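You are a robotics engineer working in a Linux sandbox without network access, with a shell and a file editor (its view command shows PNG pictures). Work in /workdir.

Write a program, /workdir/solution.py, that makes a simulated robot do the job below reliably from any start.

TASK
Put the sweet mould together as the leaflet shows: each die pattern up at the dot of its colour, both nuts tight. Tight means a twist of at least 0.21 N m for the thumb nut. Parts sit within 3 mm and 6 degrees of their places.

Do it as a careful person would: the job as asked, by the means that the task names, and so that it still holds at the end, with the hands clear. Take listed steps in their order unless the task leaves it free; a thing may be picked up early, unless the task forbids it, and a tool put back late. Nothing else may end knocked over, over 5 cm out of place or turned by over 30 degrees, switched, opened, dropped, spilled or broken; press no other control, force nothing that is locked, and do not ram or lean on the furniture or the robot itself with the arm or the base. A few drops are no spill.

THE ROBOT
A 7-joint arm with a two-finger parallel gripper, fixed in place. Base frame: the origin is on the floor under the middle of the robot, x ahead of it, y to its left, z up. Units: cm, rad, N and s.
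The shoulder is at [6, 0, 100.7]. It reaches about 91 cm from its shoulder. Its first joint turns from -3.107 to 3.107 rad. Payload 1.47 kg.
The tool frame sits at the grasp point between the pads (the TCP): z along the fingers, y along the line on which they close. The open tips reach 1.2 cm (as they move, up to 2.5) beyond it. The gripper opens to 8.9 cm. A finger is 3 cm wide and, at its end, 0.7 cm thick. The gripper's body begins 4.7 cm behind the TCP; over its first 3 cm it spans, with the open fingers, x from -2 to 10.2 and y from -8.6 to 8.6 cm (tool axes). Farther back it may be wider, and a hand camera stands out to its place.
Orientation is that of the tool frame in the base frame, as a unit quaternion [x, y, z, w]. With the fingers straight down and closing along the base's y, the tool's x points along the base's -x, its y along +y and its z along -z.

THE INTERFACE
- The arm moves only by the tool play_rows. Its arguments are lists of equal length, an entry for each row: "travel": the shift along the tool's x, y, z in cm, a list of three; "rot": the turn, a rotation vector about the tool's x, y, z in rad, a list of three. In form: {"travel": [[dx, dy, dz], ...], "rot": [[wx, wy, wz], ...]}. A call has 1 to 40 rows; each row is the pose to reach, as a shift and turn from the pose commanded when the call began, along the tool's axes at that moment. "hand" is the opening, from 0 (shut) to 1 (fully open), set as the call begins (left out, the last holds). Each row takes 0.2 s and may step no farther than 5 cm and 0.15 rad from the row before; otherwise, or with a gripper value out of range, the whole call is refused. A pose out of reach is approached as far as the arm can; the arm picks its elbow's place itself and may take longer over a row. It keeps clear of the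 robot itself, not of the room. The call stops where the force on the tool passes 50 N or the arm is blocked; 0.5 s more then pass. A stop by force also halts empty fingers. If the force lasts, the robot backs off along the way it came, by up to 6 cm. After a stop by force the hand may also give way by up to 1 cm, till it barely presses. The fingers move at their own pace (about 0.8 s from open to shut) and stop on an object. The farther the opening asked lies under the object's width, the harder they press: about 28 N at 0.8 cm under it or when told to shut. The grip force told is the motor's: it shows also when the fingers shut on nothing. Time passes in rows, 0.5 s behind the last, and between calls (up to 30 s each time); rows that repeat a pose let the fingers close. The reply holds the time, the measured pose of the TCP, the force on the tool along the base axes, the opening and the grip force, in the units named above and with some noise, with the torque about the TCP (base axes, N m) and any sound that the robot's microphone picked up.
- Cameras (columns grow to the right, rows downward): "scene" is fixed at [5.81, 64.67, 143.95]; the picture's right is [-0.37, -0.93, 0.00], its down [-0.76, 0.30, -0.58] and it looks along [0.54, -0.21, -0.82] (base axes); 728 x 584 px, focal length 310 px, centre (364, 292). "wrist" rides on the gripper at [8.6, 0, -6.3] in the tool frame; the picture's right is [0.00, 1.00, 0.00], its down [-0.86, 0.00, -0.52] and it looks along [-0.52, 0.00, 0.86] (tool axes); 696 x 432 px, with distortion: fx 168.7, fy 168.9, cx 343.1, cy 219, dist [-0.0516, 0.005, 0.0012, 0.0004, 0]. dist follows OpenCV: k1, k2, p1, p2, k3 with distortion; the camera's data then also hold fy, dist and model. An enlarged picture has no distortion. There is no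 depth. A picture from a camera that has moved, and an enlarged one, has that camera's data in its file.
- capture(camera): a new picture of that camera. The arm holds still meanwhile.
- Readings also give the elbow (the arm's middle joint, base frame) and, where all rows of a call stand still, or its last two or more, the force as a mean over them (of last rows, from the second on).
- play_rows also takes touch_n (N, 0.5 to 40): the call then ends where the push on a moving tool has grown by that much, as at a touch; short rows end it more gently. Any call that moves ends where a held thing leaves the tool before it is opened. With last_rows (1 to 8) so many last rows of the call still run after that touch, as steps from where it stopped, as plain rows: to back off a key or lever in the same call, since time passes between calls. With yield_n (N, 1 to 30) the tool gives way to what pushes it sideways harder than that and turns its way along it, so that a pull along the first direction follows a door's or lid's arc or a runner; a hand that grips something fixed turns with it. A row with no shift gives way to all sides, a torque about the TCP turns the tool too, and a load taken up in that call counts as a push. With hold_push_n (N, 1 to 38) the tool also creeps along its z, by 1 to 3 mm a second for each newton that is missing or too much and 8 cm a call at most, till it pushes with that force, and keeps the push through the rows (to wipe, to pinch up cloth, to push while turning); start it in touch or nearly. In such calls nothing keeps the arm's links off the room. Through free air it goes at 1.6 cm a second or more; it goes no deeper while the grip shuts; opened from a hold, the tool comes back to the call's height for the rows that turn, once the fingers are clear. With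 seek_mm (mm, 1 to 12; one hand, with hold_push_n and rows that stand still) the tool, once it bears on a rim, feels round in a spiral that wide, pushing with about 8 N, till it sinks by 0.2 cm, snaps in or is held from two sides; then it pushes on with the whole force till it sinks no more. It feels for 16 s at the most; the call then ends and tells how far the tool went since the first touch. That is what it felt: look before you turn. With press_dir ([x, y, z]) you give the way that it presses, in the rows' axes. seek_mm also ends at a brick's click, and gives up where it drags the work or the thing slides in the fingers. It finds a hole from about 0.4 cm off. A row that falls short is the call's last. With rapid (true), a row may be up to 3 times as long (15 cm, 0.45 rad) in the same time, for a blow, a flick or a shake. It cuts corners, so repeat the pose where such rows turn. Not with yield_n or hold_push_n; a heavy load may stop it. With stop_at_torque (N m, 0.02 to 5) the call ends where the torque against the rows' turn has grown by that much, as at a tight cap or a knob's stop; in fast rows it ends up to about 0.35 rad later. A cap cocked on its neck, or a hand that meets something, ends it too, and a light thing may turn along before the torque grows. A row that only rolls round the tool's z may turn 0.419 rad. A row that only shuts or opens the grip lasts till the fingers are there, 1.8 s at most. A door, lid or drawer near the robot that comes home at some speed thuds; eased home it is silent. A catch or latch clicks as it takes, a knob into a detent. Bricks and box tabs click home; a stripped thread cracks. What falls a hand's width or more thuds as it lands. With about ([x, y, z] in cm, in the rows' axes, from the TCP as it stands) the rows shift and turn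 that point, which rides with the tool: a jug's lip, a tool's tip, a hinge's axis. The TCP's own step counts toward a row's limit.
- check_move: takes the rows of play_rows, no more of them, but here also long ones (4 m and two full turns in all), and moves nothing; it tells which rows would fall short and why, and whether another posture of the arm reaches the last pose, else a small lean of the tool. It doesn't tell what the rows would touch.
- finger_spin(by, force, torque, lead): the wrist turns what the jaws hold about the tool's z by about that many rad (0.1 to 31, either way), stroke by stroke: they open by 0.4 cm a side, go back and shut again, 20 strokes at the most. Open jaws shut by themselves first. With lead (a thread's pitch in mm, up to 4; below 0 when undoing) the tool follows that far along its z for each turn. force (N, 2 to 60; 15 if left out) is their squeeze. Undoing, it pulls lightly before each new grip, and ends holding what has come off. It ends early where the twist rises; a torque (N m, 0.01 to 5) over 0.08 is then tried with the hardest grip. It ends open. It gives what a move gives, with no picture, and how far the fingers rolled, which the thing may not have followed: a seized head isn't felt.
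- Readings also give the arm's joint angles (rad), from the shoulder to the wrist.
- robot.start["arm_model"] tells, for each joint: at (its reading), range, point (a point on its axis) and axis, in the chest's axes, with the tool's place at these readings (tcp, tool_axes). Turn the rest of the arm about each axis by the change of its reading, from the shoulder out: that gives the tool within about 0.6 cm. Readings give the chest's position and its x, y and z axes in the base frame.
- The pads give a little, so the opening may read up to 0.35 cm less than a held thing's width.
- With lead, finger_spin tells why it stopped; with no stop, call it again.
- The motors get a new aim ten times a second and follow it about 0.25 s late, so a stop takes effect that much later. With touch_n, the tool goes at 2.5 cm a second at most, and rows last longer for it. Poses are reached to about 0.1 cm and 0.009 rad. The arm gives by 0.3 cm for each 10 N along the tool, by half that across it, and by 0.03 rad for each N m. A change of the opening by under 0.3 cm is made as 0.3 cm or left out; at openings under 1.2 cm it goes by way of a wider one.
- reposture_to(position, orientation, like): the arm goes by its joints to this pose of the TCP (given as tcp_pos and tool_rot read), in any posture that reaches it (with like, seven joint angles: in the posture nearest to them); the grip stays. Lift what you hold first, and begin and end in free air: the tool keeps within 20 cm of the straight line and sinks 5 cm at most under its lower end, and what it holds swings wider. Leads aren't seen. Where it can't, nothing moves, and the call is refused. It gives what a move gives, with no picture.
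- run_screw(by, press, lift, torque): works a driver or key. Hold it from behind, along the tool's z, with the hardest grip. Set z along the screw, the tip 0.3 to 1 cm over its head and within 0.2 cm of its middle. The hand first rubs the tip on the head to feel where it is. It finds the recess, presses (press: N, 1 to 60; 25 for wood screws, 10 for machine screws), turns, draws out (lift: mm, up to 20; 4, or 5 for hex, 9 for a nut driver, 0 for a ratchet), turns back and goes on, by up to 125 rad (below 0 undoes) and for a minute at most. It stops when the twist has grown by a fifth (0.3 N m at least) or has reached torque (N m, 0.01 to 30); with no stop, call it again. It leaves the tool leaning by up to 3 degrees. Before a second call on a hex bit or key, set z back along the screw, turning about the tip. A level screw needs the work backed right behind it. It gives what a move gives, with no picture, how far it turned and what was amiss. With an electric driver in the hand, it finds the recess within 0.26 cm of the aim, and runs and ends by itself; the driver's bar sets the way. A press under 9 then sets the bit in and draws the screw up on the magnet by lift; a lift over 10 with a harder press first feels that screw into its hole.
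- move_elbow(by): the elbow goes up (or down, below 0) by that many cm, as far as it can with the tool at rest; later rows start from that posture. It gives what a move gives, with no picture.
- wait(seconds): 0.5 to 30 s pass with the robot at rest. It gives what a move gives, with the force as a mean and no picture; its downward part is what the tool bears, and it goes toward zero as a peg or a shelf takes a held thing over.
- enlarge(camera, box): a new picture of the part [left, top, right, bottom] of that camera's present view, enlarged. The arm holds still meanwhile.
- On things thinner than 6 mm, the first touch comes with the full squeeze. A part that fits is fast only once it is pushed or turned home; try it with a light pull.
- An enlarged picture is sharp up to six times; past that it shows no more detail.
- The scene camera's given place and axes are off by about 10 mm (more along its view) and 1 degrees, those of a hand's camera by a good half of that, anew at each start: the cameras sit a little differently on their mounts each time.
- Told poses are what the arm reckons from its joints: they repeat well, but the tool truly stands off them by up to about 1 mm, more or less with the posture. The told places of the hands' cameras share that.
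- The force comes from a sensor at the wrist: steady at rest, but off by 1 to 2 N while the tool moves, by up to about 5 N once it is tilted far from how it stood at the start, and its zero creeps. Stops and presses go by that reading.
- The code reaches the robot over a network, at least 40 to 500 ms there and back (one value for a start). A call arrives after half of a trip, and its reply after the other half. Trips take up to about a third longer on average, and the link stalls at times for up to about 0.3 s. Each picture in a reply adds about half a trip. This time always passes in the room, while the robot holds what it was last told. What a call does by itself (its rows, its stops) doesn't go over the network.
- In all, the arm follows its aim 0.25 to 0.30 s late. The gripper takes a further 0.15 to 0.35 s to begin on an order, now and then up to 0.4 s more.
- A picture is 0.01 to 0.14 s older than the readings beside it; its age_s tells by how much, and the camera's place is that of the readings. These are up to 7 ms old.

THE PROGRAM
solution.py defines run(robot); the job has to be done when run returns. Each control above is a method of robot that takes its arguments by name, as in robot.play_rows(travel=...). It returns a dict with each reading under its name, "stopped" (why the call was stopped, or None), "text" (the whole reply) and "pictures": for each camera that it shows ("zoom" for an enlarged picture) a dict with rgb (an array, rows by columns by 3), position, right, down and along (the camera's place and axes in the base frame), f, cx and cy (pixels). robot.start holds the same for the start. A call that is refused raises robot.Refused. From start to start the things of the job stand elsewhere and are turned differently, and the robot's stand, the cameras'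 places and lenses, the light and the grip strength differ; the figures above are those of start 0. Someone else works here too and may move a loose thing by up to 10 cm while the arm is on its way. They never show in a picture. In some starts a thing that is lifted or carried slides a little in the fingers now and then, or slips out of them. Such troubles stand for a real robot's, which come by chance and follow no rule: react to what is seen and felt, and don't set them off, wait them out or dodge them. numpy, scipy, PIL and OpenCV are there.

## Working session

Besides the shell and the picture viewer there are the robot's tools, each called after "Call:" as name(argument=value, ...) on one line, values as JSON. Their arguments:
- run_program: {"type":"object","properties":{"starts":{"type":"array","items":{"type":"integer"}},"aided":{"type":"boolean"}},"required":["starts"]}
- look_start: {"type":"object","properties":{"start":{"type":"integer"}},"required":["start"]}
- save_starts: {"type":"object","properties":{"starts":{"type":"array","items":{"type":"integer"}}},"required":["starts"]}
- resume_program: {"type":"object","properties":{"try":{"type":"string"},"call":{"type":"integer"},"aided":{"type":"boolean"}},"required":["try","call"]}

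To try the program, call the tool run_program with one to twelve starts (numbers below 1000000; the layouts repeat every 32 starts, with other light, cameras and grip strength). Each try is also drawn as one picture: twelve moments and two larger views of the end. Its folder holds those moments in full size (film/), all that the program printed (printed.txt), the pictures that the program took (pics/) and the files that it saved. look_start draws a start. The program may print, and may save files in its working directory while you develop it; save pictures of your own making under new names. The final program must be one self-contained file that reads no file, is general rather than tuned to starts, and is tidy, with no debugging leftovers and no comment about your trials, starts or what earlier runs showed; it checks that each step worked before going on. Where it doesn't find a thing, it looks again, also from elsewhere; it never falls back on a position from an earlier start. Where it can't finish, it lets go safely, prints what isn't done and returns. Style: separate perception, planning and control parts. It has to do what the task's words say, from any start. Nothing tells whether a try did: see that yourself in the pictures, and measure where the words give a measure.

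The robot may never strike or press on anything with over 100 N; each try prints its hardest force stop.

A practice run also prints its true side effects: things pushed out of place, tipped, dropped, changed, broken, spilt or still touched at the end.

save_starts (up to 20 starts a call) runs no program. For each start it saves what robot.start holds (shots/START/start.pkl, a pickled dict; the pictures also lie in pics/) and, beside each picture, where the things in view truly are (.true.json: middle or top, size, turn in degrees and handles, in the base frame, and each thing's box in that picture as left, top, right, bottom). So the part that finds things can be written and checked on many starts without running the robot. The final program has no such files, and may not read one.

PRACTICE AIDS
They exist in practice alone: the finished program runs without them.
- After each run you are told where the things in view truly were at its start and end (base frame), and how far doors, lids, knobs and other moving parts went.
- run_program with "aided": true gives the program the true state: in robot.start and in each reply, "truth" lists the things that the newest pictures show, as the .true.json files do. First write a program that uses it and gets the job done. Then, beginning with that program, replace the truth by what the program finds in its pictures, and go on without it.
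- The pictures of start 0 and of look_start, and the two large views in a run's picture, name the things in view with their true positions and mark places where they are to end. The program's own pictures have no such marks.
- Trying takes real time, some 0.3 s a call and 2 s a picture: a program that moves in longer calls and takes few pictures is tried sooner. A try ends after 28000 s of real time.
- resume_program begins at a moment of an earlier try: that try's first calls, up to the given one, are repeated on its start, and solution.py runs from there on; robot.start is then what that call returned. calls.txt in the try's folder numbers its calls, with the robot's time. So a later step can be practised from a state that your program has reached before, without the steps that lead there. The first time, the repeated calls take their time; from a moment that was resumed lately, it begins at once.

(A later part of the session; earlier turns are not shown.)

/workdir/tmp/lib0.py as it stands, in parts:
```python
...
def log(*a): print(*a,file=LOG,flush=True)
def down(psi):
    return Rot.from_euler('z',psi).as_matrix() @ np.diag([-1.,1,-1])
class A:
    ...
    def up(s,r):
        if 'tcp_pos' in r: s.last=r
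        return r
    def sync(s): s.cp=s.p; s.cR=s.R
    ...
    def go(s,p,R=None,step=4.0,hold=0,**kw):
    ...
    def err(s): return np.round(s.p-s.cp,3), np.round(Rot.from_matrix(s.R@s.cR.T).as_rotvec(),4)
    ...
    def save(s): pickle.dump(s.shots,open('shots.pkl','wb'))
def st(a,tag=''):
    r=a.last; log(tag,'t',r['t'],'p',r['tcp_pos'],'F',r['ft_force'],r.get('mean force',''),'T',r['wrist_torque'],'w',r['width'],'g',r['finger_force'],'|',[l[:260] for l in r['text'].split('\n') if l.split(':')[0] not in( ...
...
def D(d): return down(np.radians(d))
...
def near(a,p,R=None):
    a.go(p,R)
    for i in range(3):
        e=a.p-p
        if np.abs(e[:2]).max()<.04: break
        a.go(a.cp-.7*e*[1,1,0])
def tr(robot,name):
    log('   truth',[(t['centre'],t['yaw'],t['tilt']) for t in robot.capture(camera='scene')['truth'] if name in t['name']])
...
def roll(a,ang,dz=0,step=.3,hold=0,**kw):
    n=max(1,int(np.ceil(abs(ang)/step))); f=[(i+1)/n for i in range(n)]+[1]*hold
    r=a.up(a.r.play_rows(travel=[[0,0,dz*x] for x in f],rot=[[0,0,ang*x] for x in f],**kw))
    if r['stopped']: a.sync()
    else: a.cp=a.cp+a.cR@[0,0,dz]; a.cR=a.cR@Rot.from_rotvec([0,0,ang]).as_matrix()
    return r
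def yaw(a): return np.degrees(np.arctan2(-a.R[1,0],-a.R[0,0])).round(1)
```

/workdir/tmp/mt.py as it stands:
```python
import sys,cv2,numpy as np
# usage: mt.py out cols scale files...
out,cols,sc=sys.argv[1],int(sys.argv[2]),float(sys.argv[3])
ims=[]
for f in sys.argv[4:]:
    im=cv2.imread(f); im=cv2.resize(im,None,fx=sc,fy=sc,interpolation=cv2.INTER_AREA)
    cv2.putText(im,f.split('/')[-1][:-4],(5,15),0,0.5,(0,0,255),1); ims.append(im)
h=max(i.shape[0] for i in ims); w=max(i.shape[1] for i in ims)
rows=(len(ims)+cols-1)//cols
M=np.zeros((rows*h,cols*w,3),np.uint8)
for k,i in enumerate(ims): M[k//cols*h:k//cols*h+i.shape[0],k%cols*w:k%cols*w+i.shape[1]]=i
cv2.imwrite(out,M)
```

```bash
cd /workdir; d=$(ls -d runs/* | tail -1); echo $d; cut -c1-230 $d/log.txt 
```

```text
runs/009_start1
 t 204.0 p [46.14, 33.35, 82.87] F [0.0, -0.1, -0.4] [0.05, -0.12, -0.46] T [0.02, 0.01, 0.02] w 4.51 g 0.0 | []
   truth [([46.1, 33.4, 80.7], -15.0, 0), ([55.0, 30.8, 74.9], 52.0, 0)]
grip t 209.6 p [46.12, 33.37, 82.89] F [0.3, -0.5, -0.2] [0.15, -0.54, -0.23] T [0.18, 0.07, -0.01] w 2.95 g 20.1 | []
-122.9 [0.18, 0.07, 0.19] [0.4, -0.5, -0.1]
   truth [([46.1, 33.4, 80.7], -16.0, 0), ([55.0, 30.8, 74.9], 52.0, 0)]
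-127.7 [0.0, -0.04, 0.19] [-0.3, -0.4, 0.4]
-132.5 [0.01, -0.08, 0.12] [-0.5, -0.3, -0.2]
-136.9 [0.04, -0.03, 0.14] [0.0, -0.6, -0.2]
   truth [([46.1, 33.4, 80.7], -16.0, 0), ([55.0, 30.8, 74.9], 52.0, 0)]
-141.5 [0.19, 0.06, 0.13] [1.6, 0.0, -0.2]
-146.2 [0.13, 0.03, 0.21] [-0.7, -0.4, 0.1]
-150.8 [0.04, -0.04, 0.14] [-0.1, -0.8, 0.1]
   truth [([46.1, 33.4, 80.7], -16.0, 0), ([55.0, 30.8, 74.9], 52.0, 0)]
-155.4 [0.17, 0.06, 0.11] [-0.1, -0.5, 0.0]
-160.1 [0.18, 0.02, 0.06] [-2.1, 1.5, -0.1]
-164.6 [0.12, 0.03, 0.2] [-1.4, 1.7, 0.0]
   truth [([46.1, 33.4, 80.7], -16.0, 0), ([55.0, 30.8, 74.9], 52.0, 0)]
-168.7 [0.06, -0.03, 0.25] [-0.7, 0.4, 0.1]
-173.5 [0.02, -0.04, 0.14] [-0.2, 0.2, 0.0]
-178.1 [0.05, -0.03, 0.17] [-0.1, -0.3, 0.0]
   truth [([46.1, 33.4, 80.7], -17.0, 0), ([55.0, 30.8, 74.9], 52.0, 0)]
177.1 [0.02, -0.08, 0.09] [2.5, -0.1, 0.8]
   truth [([46.1, 33.4, 80.7], -17.0, 0), ([55.0, 30.8, 74.9], 52.0, 0)]
open t 233.8 p [46.05, 33.31, 82.93] F [-0.1, -0.3, -0.1] [0.66, -0.23, 0.19] T [0.05, -0.01, 0.02] w 4.49 g 0.0 | []
grip nut t 240.1 p [54.98, 30.8, 76.95] F [0.0, -0.3, 0.2] [-0.07, -0.21, 0.24] T [0.03, -0.03, 0.03] w 2.95 g 16.7 | []
hover t 248.6 p [31.4, 48.17, 85.25] F [-0.2, -0.1, -0.8]  T [0.02, -0.04, 0.02] w 2.95 g 16.3 | []
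touch t 253.1 p [31.29, 48.21, 83.49] F [-0.6, -1.6, 0.7]  T [0.08, 0.01, 0.02] w 2.95 g 16.7 | ["stopped in row 19: the force on the tool changed by as much as was asked; the commanded pose now lies on the row's line, as far alon
turn t 255.8 p [31.27, 48.22, 83.41] F [-2.2, 1.5, -0.2]  T [0.09, 0.08, 0.05] w 2.95 g 16.7 | []
143.6 [1.114, 0.405, -0.028, 1.909, 0.023, 0.827, 1.707]
   truth [([46.1, 33.4, 80.7], -17.0, 0), ([31.3, 48.2, 81.4], -29.0, 0)]
  regrip t 261.9 p [31.29, 48.19, 83.43] F [0.1, -0.2, 0.3] [0.08, -0.25, 0.31] T [0.05, 0.0, 0.01] w 2.95 g 19.7 | []
turn t 264.7 p [31.26, 48.24, 83.36] F [-2.4, 1.5, -0.2]  T [0.13, 0.01, 0.04] w 2.95 g 19.7 | []
143.2 [1.114, 0.407, -0.03, 1.906, 0.023, 0.831, 1.714]
   truth [([46.1, 33.4, 80.7], -17.0, 0), ([31.3, 48.2, 81.3], 159.0, 0)]
  regrip t 270.3 p [31.33, 48.19, 83.33] F [-1.0, -1.1, 0.1] [-0.57, -0.74, 0.04] T [0.01, -0.02, 0.02] w 3.0 g 16.2 | []
turn t 273.0 p [31.25, 48.23, 83.29] F [-2.2, 1.4, 0.0]  T [0.09, 0.09, 0.05] w 3.0 g 16.5 | []
143.5 [1.11, 0.408, -0.024, 1.906, 0.016, 0.829, 1.716]
   truth [([46.1, 33.4, 80.7], -17.0, 0), ([31.3, 48.2, 81.3], -13.0, 0)]
  regrip t 279.2 p [31.31, 48.19, 83.3] F [-0.3, -0.7, -0.5] [-0.54, -0.83, -0.21] T [0.08, 0.0, 0.04] w 2.95 g 19.9 | []
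turn t 281.9 p [31.24, 48.24, 83.25] F [-2.2, 1.8, 0.1]  T [0.04, 0.01, 0.05] w 2.95 g 19.2 | []
143.4 [1.134, 0.408, -0.052, 1.909, 0.033, 0.824, 1.705]
   truth [([46.1, 33.4, 80.7], -17.0, 0), ([31.3, 48.2, 81.2], 175.0, 0)]
  regrip t 287.6 p [31.33, 48.18, 83.25] F [-0.7, -0.8, -0.2] [-0.4, -0.63, -0.05] T [0.09, -0.04, 0.04] w 2.95 g 16.8 | []
turn t 290.3 p [31.21, 48.27, 83.18] F [-2.2, 1.3, -0.1]  T [0.08, 0.05, 0.03] w 2.95 g 16.5 | []
143.3 [1.119, 0.412, -0.035, 1.906, 0.026, 0.827, 1.71]
   truth [([46.1, 33.4, 80.7], -17.0, 0), ([31.3, 48.2, 81.2], 3.0, 0)]
  regrip t 295.7 p [31.28, 48.22, 83.24] F [-0.5, -0.7, -0.1] [-0.17, -0.49, -0.13] T [-0.02, 0.05, 0.03] w 3.0 g 16.0 | []
turn t 298.5 p [31.26, 48.23, 83.17] F [-2.3, 2.2, -0.1]  T [0.04, 0.02, 0.06] w 3.0 g 16.3 | []
143.3 [1.112, 0.41, -0.026, 1.909, 0.016, 0.824, 1.716]
   truth [([46.1, 33.4, 80.7], -17.0, 0), ([31.3, 48.2, 81.1], -169.0, 0)]
  regrip t 304.6 p [31.3, 48.19, 83.16] F [-0.4, -0.4, -0.2] [-0.53, -0.76, 0.14] T [0.07, -0.03, 0.02] w 2.95 g 19.1 | []
turn t 307.3 p [31.24, 48.23, 83.08] F [-2.6, 1.1, 0.1]  T [0.12, 0.08, 0.05] w 2.93 g 19.8 | []
143.4 [1.138, 0.41, -0.054, 1.911, 0.03, 0.819, 1.707]
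   truth [([46.1, 33.4, 80.7], -17.0, 0), ([31.3, 48.2, 81.0], 19.0, 0)]
  regrip t 313.1 p [31.33, 48.16, 83.11] F [-0.3, -0.5, 0.1] [-0.47, -0.74, 0.22] T [0.02, 0.02, 0.03] w 3.0 g 16.4 | []
turn t 315.8 p [31.24, 48.26, 83.02] F [-2.1, 1.3, -0.1]  T [0.1, 0.07, 0.05] w 3.0 g 16.5 | []
143.5 [1.122, 0.414, -0.038, 1.908, 0.028, 0.822, 1.703]
   truth [([46.1, 33.4, 80.7], -17.0, 0), ([31.3, 48.2, 81.0], -153.0, 0)]
  regrip t 321.2 p [31.32, 48.18, 83.03] F [-0.2, -0.3, 0.0] [-0.18, -0.27, 0.11] T [0.03, 0.01, 0.02] w 3.0 g 15.7 | []
turn t 324.4 p [31.25, 48.24, 82.95] F [-2.2, 1.1, 0.1]  T [0.1, 0.09, 0.05] w 2.95 g 19.9 | []
143.3 [1.115, 0.414, -0.031, 1.909, 0.024, 0.82, 1.712]
   truth [([46.1, 33.4, 80.7], -17.0, 0), ([31.3, 48.2, 80.9], 35.0, 0)]
  regrip t 330.0 p [31.35, 48.16, 82.95] F [0.1, -1.1, 0.3] [0.09, -0.64, 0.07] T [-0.03, -0.01, 0.03] w 2.93 g 16.0 | []
turn t 332.8 p [31.22, 48.26, 82.89] F [-1.9, 0.9, -0.4]  T [0.05, 0.04, 0.01] w 2.93 g 16.0 | []
143.5 [1.15, 0.414, -0.068, 1.915, 0.045, 0.813, 1.693]
   truth [([46.1, 33.4, 80.7], -17.0, 0), ([31.3, 48.2, 80.9], -137.0, 0)]
  regrip t 338.4 p [31.31, 48.17, 82.89] F [0.1, 0.0, -0.3] [0.02, -0.02, -0.35] T [0.03, 0.02, 0.02] w 3.0 g 16.4 | []
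turn t 341.2 p [31.26, 48.24, 82.81] F [-2.6, 1.0, -0.7]  T [0.08, 0.04, 0.05] w 3.0 g 16.5 | []
143.1 [1.138, 0.415, -0.056, 1.911, 0.038, 0.815, 1.703]
   truth [([46.1, 33.4, 80.7], -17.0, 0), ([31.3, 48.2, 80.8], 51.0, 0)]
  regrip t 347.2 p [31.29, 48.2, 82.82] F [-0.5, -0.3, -0.2] [-0.84, -0.76, 0.0] T [0.03, -0.06, 0.02] w 2.95 g 20.0 | []
turn t 350.0 p [31.27, 48.21, 82.74] F [-2.2, 1.8, -0.4]  T [0.08, 0.1, 0.05] w 2.95 g 19.9 | []
143.3 [1.127, 0.417, -0.042, 1.913, 0.023, 0.812, 1.712]
   truth [([46.1, 33.4, 80.7], -17.0, 0), ([31.3, 48.2, 80.7], -121.0, 0)]
  regrip t 356.1 p [31.33, 48.18, 82.77] F [-0.3, -0.2, -0.2] [-0.39, -0.4, -0.08] T [0.01, -0.02, 0.04] w 2.95 g 19.4 | []
turn t 358.4 p [31.35, 48.25, 82.71] F [1.2, 2.2, -0.1]  T [-0.01, -0.09, -0.12] w 2.95 g 19.7 | ['stopped in row 8: the torque grew by the amount asked; the commanded pose is now the measured one']
-150.7 [0.949, 0.424, 0.148, 1.908, -0.077, 0.817, 0.627]
   truth [([46.1, 33.4, 80.7], -17.0, 0), ([31.3, 48.2, 80.7], 128.0, 0)]
-154.7 [0.04, 0.06, 0.18] [-0.4, 0.8, -0.3]
-159.1 [0.05, 0.0, 0.15] [0.0, 0.2, -0.3]
-163.7 [0.0, -0.05, 0.13] [-0.6, 2.0, -0.3]
-168.2 [0.12, 0.03, 0.14] [-1.8, 2.5, -0.3]
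-173.1 [-0.01, 0.0, 0.11] [-1.5, 2.5, -0.2]
-177.6 [0.14, 0.02, 0.25] [-1.3, 2.8, -0.4]
177.9 [0.02, 0.05, 0.15] [-1.5, 1.2, -0.6]
173.3 [0.1, -0.04, 0.17] [-1.0, 0.2, -0.4]
   truth [([46.1, 33.4, 80.7], -17.0, 0), ([31.3, 48.2, 80.7], 127.0, 0)]
```

```bash
cd /workdir; tail -16 runs/009_start1/calls.txt | head -8; cat tmp/lib0.py > solution.py; cat >> solution.py <<'E'
def run(robot):
    robot.start=robot.wait(seconds=.5)
    a=A(robot); T=B+10.5*U; st(a); tr(robot,'nut')
    roll(a,-3.0); near(a,[*T,82.9],D(yaw(a)))
    for f,t in((60,.25),(60,.3),(60,.4)):
        a.up(robot.finger_spin(by=1,force=f,torque=t,lead=1.25)); a.sync(); st(a,'spin'); log(yaw(a)); tr(robot,'nut')
    roll(a,-1.0)
    a.go(a.cp,hand=0); st(a,'grip')
    for i in range(10):
        roll(a,.04,hold=2); log(yaw(a),a.last['wrist_torque'],a.last['width'],a.last['finger_force'])
    for t,s in((.2,.03),(.25,.03),(.3,.03),(.25,.1),(.3,.1),(.3,.4)):
        a.go(a.cp,hand=.45); roll(a,-.6);a.go(a.cp,hand=0); 
        roll(a,.8,step=s,stop_at_torque=t); st(a,str((t,s))); log(yaw(a))
    tr(robot,'nut')
E
```

```text
125 354.1 s play_rows
126 356.1 s play_rows
127 358.4 s play_rows
128 358.6 s capture
129 360.1 s play_rows
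130 361.4 s play_rows
131 363.6 s play_rows
132 365.0 s play_rows
```

Call:
resume_program(try="runs/008_start1", call=29, aided=true)

```text
start 1: the program ran to its end; ended at 309 s after 47 calls; force stops 0; side effects: sp nut0 is still touched; picture: runs/010_start1/film.png
truly, at the start (base frame, cm): pink die middle [3.6, 56.7, 75.4], turned 26.0 degrees; green die middle [17.8, 47.9, 75.4], turned 139.0 degrees; yellow die middle [19.1, 56.8, 75.4], turned -150.0 degrees; mould plate middle [29.9, 31.6, 75.5], turned -49.0 degrees; wooden pusher middle [43.0, 49.0, 76.8], turned 16.0 degrees; wooden pusher middle [60.2, 27.7, 76.8], turned 120.0 degrees; wooden pusher middle [49.8, 11.8, 76.8], turned 123.0 degrees; thumb nut middle [41.5, 19.5, 74.9], turned -1.0 degrees; thumb nut middle [55.0, 30.8, 74.9], turned 52.0 degrees; mould leaflet middle [57.9, 59.8, 87.3], turned -45.0 degrees
truly, at the end (base frame, cm): pink die middle [3.6, 56.7, 75.4], turned 26.0 degrees; green die middle [17.8, 47.9, 75.4], turned 139.0 degrees; yellow die middle [19.1, 56.8, 75.4], turned -150.0 degrees; mould plate middle [38.8, 40.8, 78.3], turned -45.0 degrees; wooden pusher middle [43.0, 49.0, 76.8], turned 16.0 degrees; wooden pusher middle [60.2, 27.7, 76.8], turned 120.0 degrees; wooden pusher middle [49.8, 11.8, 76.8], turned 123.0 degrees; thumb nut middle [46.1, 33.4, 80.7], turned -19.0 degrees; thumb nut middle [55.0, 30.8, 74.9], turned 52.0 degrees; mould leaflet middle [57.9, 59.8, 87.3], turned -45.0 degrees
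```

```bash
cd /workdir; d=$(ls -d runs/* | tail -1); echo $d; cut -c1-330 $d/log.txt 
```

```text
runs/010_start1
 t 204.0 p [46.14, 33.35, 82.87] F [-0.1, -0.2, -0.5] [0.05, -0.12, -0.46] T [0.04, 0.0, 0.02] w 4.51 g 0.0 | []
   truth [([46.1, 33.4, 80.7], -15.0, 0), ([55.0, 30.8, 74.9], 52.0, 0)]
spin t 225.2 p [46.14, 33.37, 82.87] F [-0.2, -0.6, 0.1] [-0.11, -0.62, 0.06] T [0.09, -0.04, 0.01] w 4.51 g 0.1 | ['fingers rolled: 0.733', 'strokes: 2', 'stopped: the twist at the wrist rose to the torque asked for']
-166.7
   truth [([46.1, 33.4, 80.7], -16.0, 0), ([55.0, 30.8, 74.9], 52.0, 0)]
spin t 243.1 p [46.15, 33.33, 82.87] F [0.0, -0.5, 0.0] [-0.06, -0.59, 0.04] T [0.09, 0.01, 0.02] w 4.49 g 0.0 | ['fingers rolled: 0.995', 'strokes: 2']
136.7
   truth [([46.1, 33.4, 80.7], -16.0, 0), ([55.0, 30.8, 74.9], 52.0, 0)]
spin t 251.9 p [46.13, 33.39, 82.86] F [0.2, -0.3, 0.1] [0.13, -0.13, 0.07] T [0.06, 0.03, 0.02] w 4.51 g 0.0 | ['fingers rolled: 0.995', 'strokes: 1']
79.6
   truth [([46.1, 33.4, 80.7], -17.0, 0), ([55.0, 30.8, 74.9], 52.0, 0)]
grip t 255.9 p [46.14, 33.33, 82.85] F [0.6, 0.4, -0.2] [-0.01, -0.12, 0.08] T [0.18, -0.17, 0.04] w 3.0 g 19.9 | []
134.8 [0.12, -0.03, 0.1] 2.95 20.3
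132.4 [0.17, -0.06, 0.12] 2.95 20.0
130.3 [0.03, 0.03, 0.22] 2.95 20.4
127.9 [-0.02, 0.05, 0.28] 2.95 20.5
125.7 [-0.02, 0.1, 0.28] 2.95 19.9
123.4 [0.11, -0.08, 0.2] 2.95 20.0
120.9 [-0.01, 0.1, 0.16] 3.0 20.5
118.7 [0.03, 0.12, 0.17] 3.0 19.7
116.4 [0.09, -0.07, 0.14] 3.0 20.7
114.1 [0.01, 0.12, 0.13] 3.0 19.9
(0.2, 0.03) t 274.6 p [46.14, 33.35, 82.82] F [0.0, 0.3, 0.0]  T [0.0, 0.04, -0.08] w 2.95 g 19.8 | ['stopped in row 2: the torque grew by the amount asked; the commanded pose is now the measured one']
147.6
(0.25, 0.03) t 281.3 p [46.11, 33.37, 82.83] F [-0.2, 0.1, -0.3]  T [-0.01, 0.02, -0.07] w 2.95 g 19.5 | ['stopped in row 7: the torque grew by the amount asked; the commanded pose is now the measured one']
171.7
(0.3, 0.03) t 288.9 p [46.13, 33.37, 82.84] F [-0.1, 0.1, -0.2]  T [0.05, 0.04, 0.07] w 2.95 g 19.3 | ['stopped in row 10: the torque grew by the amount asked; the commanded pose is now the measured one']
-168.1
(0.25, 0.1) t 295.8 p [46.16, 33.35, 82.86] F [-0.3, -0.5, -0.1]  T [0.06, -0.03, 0.16] w 3.0 g 19.7 | []
-179.4
(0.3, 0.1) t 303.4 p [46.16, 33.34, 82.87] F [0.4, -0.2, 0.0]  T [0.09, -0.02, 0.31] w 2.95 g 20.0 | []
169.9
(0.3, 0.4) t 308.7 p [46.18, 33.33, 82.83] F [0.0, -1.4, 0.4]  T [0.01, -0.04, 0.13] w 3.0 g 19.6 | []
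157.7
   truth [([46.1, 33.4, 80.7], -19.0, 0), ([55.0, 30.8, 74.9], 52.0, 0)]
```

```bash
cd /workdir; cat tmp/lib0.py > solution.py; cat >> solution.py <<'E'
def run(robot):
    a=A(robot); az0=np.arctan2(a.p[1],a.p[0]-6)
    pl=[t for t in robot.start['truth'] if 'plate' in t['name']][0]['centre']; azp=np.arctan2(pl[1],pl[0]-6)
    psi=0. if a.last['joint angles'][6]<0 else -2*np.pi
    a.go(a.p+[0,0,max(0,104-a.p[2])],hand=0); st(a)
    for az in (az0,azp+.45,azp-.45):
        tgt=az-np.pi
        p=np.array([6+42*np.cos(az),42*np.sin(az),104]); p0=a.cp.copy()
        R=lambda y,t: down(y)@Rot.from_rotvec([0,t,0]).as_matrix()
        a.go((p+p0)/2,R((psi+tgt)/2,.54)); a.go(p,R(tgt,.54)); psi=tgt; log(a.err(),a.last['joint angles'],a.last['stopped'])
        for x in(105,325):
            for y in(45,170):
                r=robot.enlarge(camera='wrist',box=[x,y,x+260,y+162]); z=dict(r['pictures']['zoom']); z['tcp']=a.p; z['R']=a.R; z['tag']='s'; a.shots.append(z); log(z['f'],z['along'],z['cx'],z['cy'])
    a.save()
E
```

```text
(no output)
```

Call:
run_program(starts=[0], aided=true)

```text
start 0: the program ran to its end; ended at 18 s after 19 calls; force stops 0; side effects: none; picture: runs/011_start0/film.png
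truly, at the start (base frame, cm): pink die middle [15.1, 68.2, 75.4], turned 107.0 degrees; green die middle [19.3, 60.4, 75.4], turned 157.0 degrees; yellow die middle [27.2, 77.0, 75.4], turned 145.0 degrees; mould plate middle [50.9, 53.1, 75.5], turned -45.0 degrees; wooden pusher middle [28.9, 42.5, 76.8], turned 39.0 degrees; wooden pusher middle [46.5, 30.4, 76.8], turned 79.0 degrees; wooden pusher middle [62.0, 21.6, 76.8], turned 124.0 degrees; thumb nut middle [50.5, 36.0, 74.9], turned -123.0 degrees; thumb nut middle [54.9, 26.7, 74.9], turned 144.0 degrees
truly, at the end (base frame, cm): pink die middle [15.1, 68.2, 75.4], turned 107.0 degrees; green die middle [19.3, 60.4, 75.4], turned 157.0 degrees; yellow die middle [27.2, 77.0, 75.4], turned 145.0 degrees; mould plate middle [50.9, 53.1, 75.5], turned -45.0 degrees; wooden pusher middle [28.9, 42.5, 76.8], turned 39.0 degrees; wooden pusher middle [46.5, 30.4, 76.8], turned 79.0 degrees; wooden pusher middle [62.0, 21.6, 76.8], turned 124.0 degrees; thumb nut middle [50.5, 36.0, 74.9], turned -123.0 degrees; thumb nut middle [54.9, 26.7, 74.9], turned 144.0 degrees
```

```bash
cd /workdir; d=$(ls -d runs/* | tail -1); echo $d; cut -c1-230 $d/log.txt | head -7;  python3 tmp/mt.py tmp/a.png 4 0.55 $d/pics/*zoom.png
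```

```text
runs/011_start0
 t 1.9 p [39.76, 11.2, 108.35] F [0.2, -0.1, -0.1] [0.05, -0.03, -0.05] T [0.01, 0.03, 0.0] w 0.0 g 22.8 | []
(array([-0.015,  0.   , -0.03 ]), array([ 0.005,  0.002, -0.003])) [0.452, -0.585, -0.122, 2.569, -0.12, 0.614, 0.094] None
387.4 [-0.006  0.004 -1.   ] 636.4 461.6
403.9 [-0.006  0.004 -1.   ] 641.9 131.8
388.4 [-0.006  0.004 -1.   ] 50.7 461.7
404.5 [-0.005  0.004 -1.   ] 44.6 131.8
(array([-0.009,  0.056,  0.01 ]), array([-0.002,  0.001, -0.001])) [1.154, -0.583, 0.154, 2.562, 0.154, 0.623, -0.112] None
```

View /workdir/tmp/a.png

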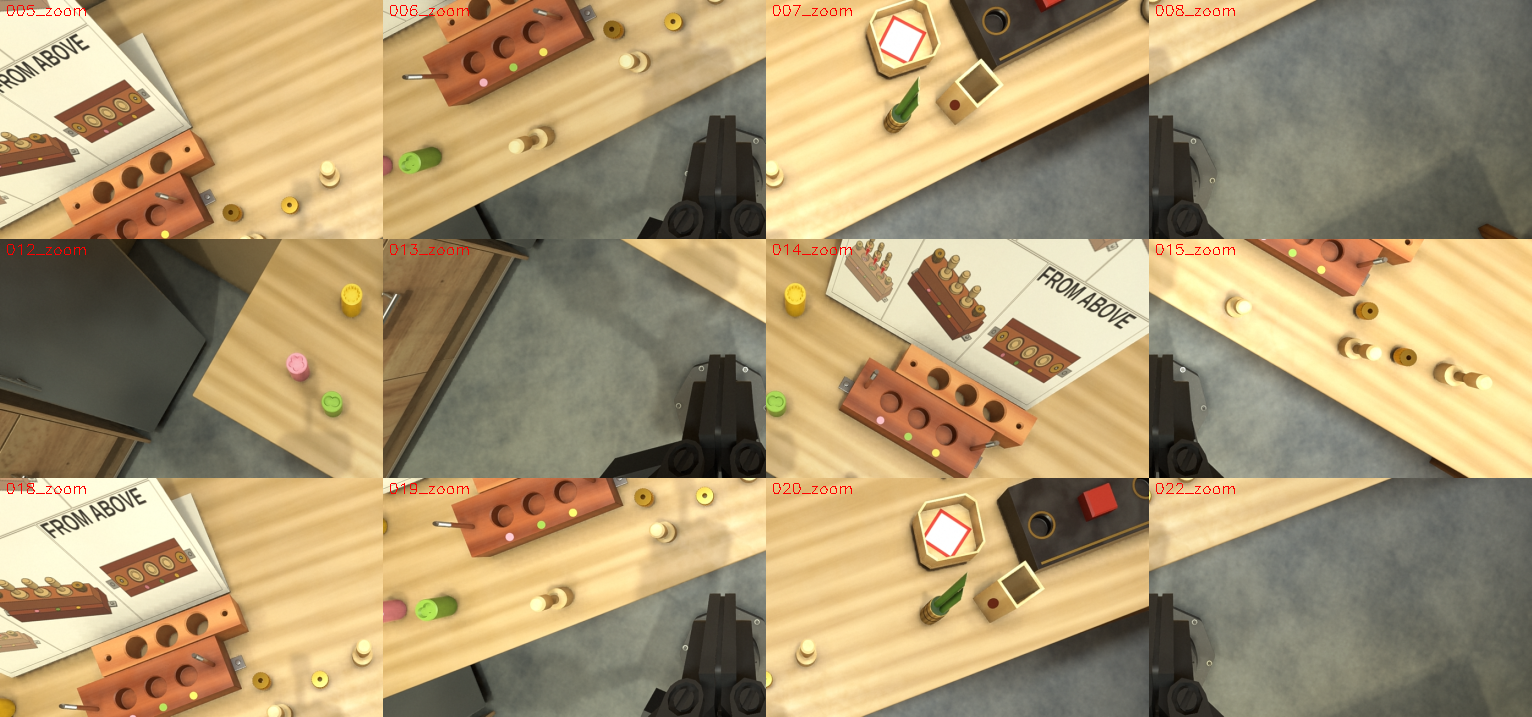

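Call:
run_program(starts=[1,2,3,4,5,6,7,8,10,12,13,14], aided=true)

```text
start 1: the program ran to its end; ended at 16 s after 19 calls; force stops 0; side effects: none; picture: runs/012_start1/film.png
truly, at the start (base frame, cm): pink die middle [3.6, 56.7, 75.4], turned 26.0 degrees; green die middle [17.8, 47.9, 75.4], turned 139.0 degrees; yellow die middle [19.1, 56.8, 75.4], turned -150.0 degrees; mould plate middle [29.9, 31.6, 75.5], turned -49.0 degrees; wooden pusher middle [43.0, 49.0, 76.8], turned 16.0 degrees; wooden pusher middle [60.2, 27.7, 76.8], turned 120.0 degrees; wooden pusher middle [49.8, 11.8, 76.8], turned 123.0 degrees; thumb nut middle [41.5, 19.5, 74.9], turned -1.0 degrees; thumb nut middle [55.0, 30.8, 74.9], turned 52.0 degrees; mould leaflet middle [57.9, 59.8, 87.3], turned -45.0 degrees
truly, at the end (base frame, cm): pink die middle [3.6, 56.7, 75.4], turned 26.0 degrees; green die middle [17.8, 47.9, 75.4], turned 139.0 degrees; yellow die middle [19.1, 56.8, 75.4], turned -150.0 degrees; mould plate middle [29.9, 31.6, 75.5], turned -49.0 degrees; wooden pusher middle [43.0, 49.0, 76.8], turned 16.0 degrees; wooden pusher middle [60.2, 27.7, 76.8], turned 120.0 degrees; wooden pusher middle [49.8, 11.8, 76.8], turned 123.0 degrees; thumb nut middle [41.5, 19.5, 74.9], turned -1.0 degrees; thumb nut middle [55.0, 30.8, 74.9], turned 52.0 degrees

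start 2: the program ran to its end; ended at 20 s after 19 calls; force stops 0; side effects: none; picture: runs/012_start2/film.png
truly, at the start (base frame, cm): pink die middle [52.0, 52.0, 75.4], turned 113.0 degrees; green die middle [50.2, 44.6, 75.4], turned -114.0 degrees; yellow die middle [63.1, 40.6, 75.4], turned -19.0 degrees; mould plate middle [46.9, 22.9, 75.5], turned -102.0 degrees; wooden pusher middle [60.2, -10.2, 76.8], turned 25.0 degrees; wooden pusher middle [60.2, 0.5, 76.8], turned -58.0 degrees; wooden pusher middle [46.6, 4.8, 76.8], turned -31.0 degrees; thumb nut middle [51.7, -6.7, 74.9], turned -15.0 degrees; thumb nut middle [52.0, -11.9, 74.9], turned 90.0 degrees; bamboo posy middle [53.2, -37.5, 79.1], turned -35.0 degrees
truly, at the end (base frame, cm): pink die middle [52.0, 52.0, 75.4], turned 113.0 degrees; green die middle [50.2, 44.6, 75.4], turned -114.0 degrees; yellow die middle [63.1, 40.6, 75.4], turned -19.0 degrees; mould plate middle [46.9, 22.9, 75.5], turned -102.0 degrees; wooden pusher middle [60.2, -10.2, 76.8], turned 25.0 degrees; wooden pusher middle [60.2, 0.5, 76.8], turned -58.0 degrees; wooden pusher middle [46.6, 4.8, 76.8], turned -31.0 degrees; thumb nut middle [51.7, -6.7, 74.9], turned -15.0 degrees; thumb nut middle [52.0, -11.9, 74.9], turned 90.0 degrees; mould leaflet middle [83.9, 13.4, 87.3], turned -75.0 degrees

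start 3: the program ran to its end; ended at 14 s after 19 calls; force stops 0; side effects: none; picture: runs/012_start3/film.png
truly, at the start (base frame, cm): pink die middle [4.3, 61.2, 75.4], turned 90.0 degrees; green die middle [10.2, 57.4, 75.4], turned -159.0 degrees; yellow die middle [20.7, 73.9, 75.4], turned -4.0 degrees; mould plate middle [16.2, 41.2, 75.5], turned -43.0 degrees; wooden pusher middle [35.2, 58.9, 76.8], turned 28.0 degrees; wooden pusher middle [46.6, 45.5, 76.8], turned 118.0 degrees; wooden pusher middle [45.5, 28.6, 76.8], turned -130.0 degrees; thumb nut middle [30.8, 30.1, 74.9], turned 42.0 degrees; thumb nut middle [33.7, 24.4, 74.9], turned 161.0 degrees; mould leaflet middle [50.9, 66.1, 87.3], turned -49.0 degrees
truly, at the end (base frame, cm): pink die middle [4.3, 61.2, 75.4], turned 90.0 degrees; green die middle [10.2, 57.4, 75.4], turned -159.0 degrees; yellow die middle [20.7, 73.9, 75.4], turned -4.0 degrees; mould plate middle [16.2, 41.2, 75.5], turned -43.0 degrees; wooden pusher middle [35.2, 58.9, 76.8], turned 28.0 degrees; wooden pusher middle [46.6, 45.5, 76.8], turned 118.0 degrees; wooden pusher middle [45.5, 28.6, 76.8], turned -130.0 degrees; thumb nut middle [30.8, 30.1, 74.9], turned 42.0 degrees; thumb nut middle [33.7, 24.4, 74.9], turned 161.0 degrees; mould leaflet middle [50.9, 66.1, 87.3], turned -49.0 degrees

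start 4: the program ran to its end; ended at 17 s after 19 calls; force stops 0; side effects: none; picture: runs/012_start4/film.png
truly, at the start (base frame, cm): pink die middle [-1.7, 67.1, 75.4], turned -95.0 degrees; green die middle [7.5, 63.7, 75.4], turned 73.0 degrees; yellow die middle [17.6, 78.7, 75.4], turned -160.0 degrees; mould plate middle [18.2, 48.9, 75.5], turned 124.0 degrees; wooden pusher middle [55.5, 31.1, 76.8], turned -172.0 degrees; wooden pusher middle [30.8, 34.0, 76.8], turned -173.0 degrees; wooden pusher middle [55.6, 41.8, 76.8], turned 158.0 degrees; thumb nut middle [41.3, 37.0, 74.9], turned -16.0 degrees; thumb nut middle [47.1, 23.9, 74.9], turned -76.0 degrees; bamboo posy middle [67.7, 7.6, 79.1], turned 10.0 degrees
truly, at the end (base frame, cm): pink die middle [-1.7, 67.1, 75.4], turned -95.0 degrees; green die middle [7.5, 63.7, 75.4], turned 73.0 degrees; yellow die middle [17.6, 78.7, 75.4], turned -160.0 degrees; mould plate middle [18.2, 48.9, 75.5], turned 124.0 degrees; wooden pusher middle [55.5, 31.1, 76.8], turned -172.0 degrees; wooden pusher middle [30.8, 34.0, 76.8], turned -173.0 degrees; wooden pusher middle [55.6, 41.8, 76.8], turned 158.0 degrees; thumb nut middle [41.3, 37.0, 74.9], turned -16.0 degrees; thumb nut middle [47.1, 23.9, 74.9], turned -76.0 degrees

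start 5: the program ran to its end; ended at 16 s after 19 calls; force stops 0; side effects: none; picture: runs/012_start5/film.png
truly, at the start (base frame, cm): pink die middle [7.5, 64.7, 75.4], turned -77.0 degrees; green die middle [16.8, 51.6, 75.4], turned 155.0 degrees; yellow die middle [20.3, 60.1, 75.4], turned 96.0 degrees; mould plate middle [32.5, 35.4, 75.5], turned -21.0 degrees; wooden pusher middle [40.8, 20.6, 76.8], turned 129.0 degrees; wooden pusher middle [66.9, 27.4, 76.8], turned -161.0 degrees; wooden pusher middle [54.7, 40.4, 76.8], turned 74.0 degrees; thumb nut middle [47.8, 23.2, 74.9], turned -138.0 degrees; thumb nut middle [55.2, 15.4, 74.9], turned -173.0 degrees
truly, at the end (base frame, cm): pink die middle [7.5, 64.7, 75.4], turned -77.0 degrees; green die middle [16.8, 51.6, 75.4], turned 155.0 degrees; yellow die middle [20.3, 60.1, 75.4], turned 96.0 degrees; mould plate middle [32.5, 35.4, 75.5], turned -21.0 degrees; wooden pusher middle [40.8, 20.6, 76.8], turned 129.0 degrees; wooden pusher middle [66.9, 27.4, 76.8], turned -161.0 degrees; wooden pusher middle [54.7, 40.4, 76.8], turned 74.0 degrees; thumb nut middle [47.8, 23.2, 74.9], turned -138.0 degrees; thumb nut middle [55.2, 15.4, 74.9], turned -173.0 degrees

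start 6: the program ran to its end; ended at 15 s after 19 calls; force stops 0; side effects: none; picture: runs/012_start6/film.png
truly, at the start (base frame, cm): pink die middle [36.6, 40.3, 75.4], turned 139.0 degrees; green die middle [41.9, 14.9, 75.4], turned -99.0 degrees; yellow die middle [47.4, 30.7, 75.4], turned 104.0 degrees; mould plate middle [62.1, 14.6, 75.5], turned 91.0 degrees; wooden pusher middle [57.7, -19.3, 76.8], turned 117.0 degrees; wooden pusher middle [49.7, -8.5, 76.8], turned 63.0 degrees; wooden pusher middle [39.9, -15.7, 76.8], turned -108.0 degrees; thumb nut middle [38.3, -6.2, 74.9], turned -111.0 degrees; thumb nut middle [40.0, -28.9, 74.9], turned 55.0 degrees
truly, at the end (base frame, cm): pink die middle [36.6, 40.3, 75.4], turned 139.0 degrees; green die middle [41.9, 14.9, 75.4], turned -99.0 degrees; yellow die middle [47.4, 30.7, 75.4], turned 104.0 degrees; mould plate middle [62.1, 14.6, 75.5], turned 91.0 degrees; wooden pusher middle [57.7, -19.3, 76.8], turned 117.0 degrees; wooden pusher middle [49.7, -8.5, 76.8], turned 63.0 degrees; wooden pusher middle [39.9, -15.7, 76.8], turned -108.0 degrees; thumb nut middle [38.3, -6.2, 74.9], turned -111.0 degrees; thumb nut middle [40.0, -28.9, 74.9], turned 55.0 degrees; mould leaflet middle [79.4, 9.0, 87.3], turned -92.0 degrees

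start 7: the program ran to its end; ended at 17 s after 19 calls; force stops 0; side effects: none; picture: runs/012_start7/film.png
truly, at the start (base frame, cm): pink die middle [12.2, 44.9, 75.4], turned -89.0 degrees; green die middle [26.2, 54.3, 75.4], turned 60.0 degrees; yellow die middle [29.3, 62.7, 75.4], turned -66.0 degrees; mould plate middle [27.9, 30.5, 75.5], turned -41.0 degrees; wooden pusher middle [44.0, 19.6, 76.8], turned 29.0 degrees; wooden pusher middle [73.8, 17.8, 76.8], turned 83.0 degrees; wooden pusher middle [59.8, 23.1, 76.8], turned 78.0 degrees; thumb nut middle [48.9, 11.6, 74.9], turned -114.0 degrees; thumb nut middle [52.6, 19.0, 74.9], turned 60.0 degrees
truly, at the end (base frame, cm): pink die middle [12.2, 44.9, 75.4], turned -89.0 degrees; green die middle [26.2, 54.3, 75.4], turned 60.0 degrees; yellow die middle [29.3, 62.7, 75.4], turned -66.0 degrees; mould plate middle [27.9, 30.5, 75.5], turned -41.0 degrees; wooden pusher middle [44.0, 19.6, 76.8], turned 29.0 degrees; wooden pusher middle [73.8, 17.8, 76.8], turned 83.0 degrees; wooden pusher middle [59.8, 23.1, 76.8], turned 78.0 degrees; thumb nut middle [48.9, 11.6, 74.9], turned -114.0 degrees; thumb nut middle [52.6, 19.0, 74.9], turned 60.0 degrees; mould leaflet middle [65.2, 50.8, 87.3], turned -41.0 degrees

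start 8: the program ran to its end; ended at 14 s after 19 calls; force stops 0; side effects: none; picture: runs/012_start8/film.png
truly, at the start (base frame, cm): pink die middle [12.7, 55.5, 75.4], turned 28.0 degrees; green die middle [20.8, 47.4, 75.4], turned -45.0 degrees; yellow die middle [27.3, 67.2, 75.4], turned 42.0 degrees; mould plate middle [34.3, 38.2, 75.5], turned -43.0 degrees; wooden pusher middle [43.5, 58.1, 76.8], turned -35.0 degrees; wooden pusher middle [56.5, 23.1, 76.8], turned -7.0 degrees; wooden pusher middle [54.2, 44.6, 76.8], turned -121.0 degrees; thumb nut middle [36.9, 25.6, 74.9], turned 90.0 degrees; thumb nut middle [47.6, 27.7, 74.9], turned 31.0 degrees
truly, at the end (base frame, cm): pink die middle [12.7, 55.5, 75.4], turned 28.0 degrees; green die middle [20.8, 47.4, 75.4], turned -45.0 degrees; yellow die middle [27.3, 67.2, 75.4], turned 42.0 degrees; mould plate middle [34.3, 38.2, 75.5], turned -43.0 degrees; wooden pusher middle [43.5, 58.1, 76.8], turned -35.0 degrees; wooden pusher middle [56.5, 23.1, 76.8], turned -7.0 degrees; wooden pusher middle [54.2, 44.6, 76.8], turned -121.0 degrees; thumb nut middle [36.9, 25.6, 74.9], turned 90.0 degrees; thumb nut middle [47.6, 27.7, 74.9], turned 31.0 degrees

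start 10: the program ran to its end; ended at 13 s after 19 calls; force stops 0; side effects: none; picture: runs/012_start10/film.png
truly, at the start (base frame, cm): pink die middle [12.0, 65.9, 75.4], turned 109.0 degrees; green die middle [13.4, 56.5, 75.4], turned 158.0 degrees; yellow die middle [24.2, 64.6, 75.4], turned -88.0 degrees; mould plate middle [29.2, 32.6, 75.5], turned -47.0 degrees; wooden pusher middle [50.6, 25.9, 76.8], turned 177.0 degrees; wooden pusher middle [51.9, 41.3, 76.8], turned 92.0 degrees; wooden pusher middle [59.4, 14.7, 76.8], turned -42.0 degrees; thumb nut middle [40.9, 16.0, 74.9], turned 5.0 degrees; thumb nut middle [57.0, 6.3, 74.9], turned 17.0 degrees
truly, at the end (base frame, cm): pink die middle [12.0, 65.9, 75.4], turned 109.0 degrees; green die middle [13.4, 56.5, 75.4], turned 158.0 degrees; yellow die middle [24.2, 64.6, 75.4], turned -88.0 degrees; mould plate middle [29.2, 32.6, 75.5], turned -47.0 degrees; wooden pusher middle [50.6, 25.9, 76.8], turned 177.0 degrees; wooden pusher middle [51.9, 41.3, 76.8], turned 92.0 degrees; wooden pusher middle [59.4, 14.7, 76.8], turned -42.0 degrees; thumb nut middle [40.9, 16.0, 74.9], turned 5.0 degrees; thumb nut middle [57.0, 6.3, 74.9], turned 17.0 degrees

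start 12: the program ran to its end; ended at 16 s after 19 calls; force stops 0; side effects: none; picture: runs/012_start12/film.png
truly, at the start (base frame, cm): pink die middle [47.8, 54.6, 75.4], turned 158.0 degrees; green die middle [60.2, 46.9, 75.4], turned 136.0 degrees; yellow die middle [61.9, 36.8, 75.4], turned -32.0 degrees; mould plate middle [48.2, 12.3, 75.5], turned 104.0 degrees; wooden pusher middle [65.2, -17.8, 76.8], turned 69.0 degrees; wooden pusher middle [49.1, -10.5, 76.8], turned -34.0 degrees; wooden pusher middle [72.7, 18.3, 76.8], turned -148.0 degrees; thumb nut middle [59.3, -3.0, 74.9], turned -33.0 degrees; thumb nut middle [56.5, -15.5, 74.9], turned 114.0 degrees
truly, at the end (base frame, cm): pink die middle [47.8, 54.6, 75.4], turned 158.0 degrees; green die middle [60.2, 46.9, 75.4], turned 136.0 degrees; yellow die middle [61.9, 36.8, 75.4], turned -32.0 degrees; mould plate middle [48.2, 12.3, 75.5], turned 104.0 degrees; wooden pusher middle [65.2, -17.8, 76.8], turned 69.0 degrees; wooden pusher middle [49.1, -10.5, 76.8], turned -34.0 degrees; wooden pusher middle [72.7, 18.3, 76.8], turned -148.0 degrees; thumb nut middle [59.3, -3.0, 74.9], turned -33.0 degrees; thumb nut middle [56.5, -15.5, 74.9], turned 114.0 degrees

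start 13: the program ran to its end; ended at 17 s after 19 calls; force stops 0; side effects: none; picture: runs/012_start13/film.png
truly, at the start (base frame, cm): pink die middle [24.6, 61.8, 75.4], turned 152.0 degrees; green die middle [17.6, 55.8, 75.4], turned 146.0 degrees; yellow die middle [34.3, 62.1, 75.4], turned -70.0 degrees; mould plate middle [33.8, 37.8, 75.5], turned -47.0 degrees; wooden pusher middle [55.0, 43.6, 76.8], turned -34.0 degrees; wooden pusher middle [49.6, 26.1, 76.8], turned -27.0 degrees; wooden pusher middle [73.8, 28.6, 76.8], turned -132.0 degrees; thumb nut middle [58.9, 36.1, 74.9], turned -19.0 degrees; thumb nut middle [54.5, 8.9, 74.9], turned 169.0 degrees
truly, at the end (base frame, cm): pink die middle [24.6, 61.8, 75.4], turned 152.0 degrees; green die middle [17.6, 55.8, 75.4], turned 146.0 degrees; yellow die middle [34.3, 62.1, 75.4], turned -70.0 degrees; mould plate middle [33.8, 37.8, 75.5], turned -47.0 degrees; wooden pusher middle [55.0, 43.6, 76.8], turned -34.0 degrees; wooden pusher middle [49.6, 26.1, 76.8], turned -27.0 degrees; wooden pusher middle [73.8, 28.6, 76.8], turned -132.0 degrees; thumb nut middle [58.9, 36.1, 74.9], turned -19.0 degrees; thumb nut middle [54.5, 8.9, 74.9], turned 169.0 degrees

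start 14: the program ran to its end; ended at 17 s after 19 calls; force stops 0; side effects: none; picture: runs/012_start14/film.png
truly, at the start (base frame, cm): pink die middle [2.6, 63.7, 75.4], turned -52.0 degrees; green die middle [-5.7, 64.1, 75.4], turned -124.0 degrees; yellow die middle [4.9, 69.9, 75.4], turned -19.0 degrees; mould plate middle [19.5, 42.8, 75.5], turned -37.0 degrees; wooden pusher middle [48.1, 55.4, 76.8], turned -132.0 degrees; wooden pusher middle [41.0, 22.5, 76.8], turned 108.0 degrees; wooden pusher middle [50.1, 39.7, 76.8], turned 63.0 degrees; thumb nut middle [38.5, 32.6, 74.9], turned 166.0 degrees; thumb nut middle [46.6, 18.5, 74.9], turned 173.0 degrees; mould leaflet middle [29.2, 74.8, 87.3], turned -49.0 degrees
truly, at the end (base frame, cm): pink die middle [2.6, 63.7, 75.4], turned -52.0 degrees; green die middle [-5.7, 64.1, 75.4], turned -124.0 degrees; yellow die middle [4.9, 69.9, 75.4], turned -19.0 degrees; mould plate middle [19.5, 42.8, 75.5], turned -37.0 degrees; wooden pusher middle [48.1, 55.4, 76.8], turned -132.0 degrees; wooden pusher middle [41.0, 22.5, 76.8], turned 108.0 degrees; wooden pusher middle [50.1, 39.7, 76.8], turned 63.0 degrees; thumb nut middle [38.5, 32.6, 74.9], turned 166.0 degrees; thumb nut middle [46.6, 18.5, 74.9], turned 173.0 degrees; bamboo posy middle [60.6, 7.6, 79.1], turned 10.0 degrees
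```

```bash
cd /workdir; for d in $(ls -d runs/* | tail -12); do echo $d $(head -1 $d/log.txt | grep -o "g [0-9.]*") $(grep -c None $d/log.txt); done
```

```text
runs/012_start1 g 16.4 3
runs/012_start10 g 23.1 3
runs/012_start12 g 21.0 3
runs/012_start13 g 18.8 3
runs/012_start14 g 22.8 3
runs/012_start2 g 17.5 3
runs/012_start3 g 20.2 3
runs/012_start4 g 18.3 3
runs/012_start5 g 18.9 3
runs/012_start6 g 20.2 3
runs/012_start7 g 21.5 3
runs/012_start8 g 14.5 3
```

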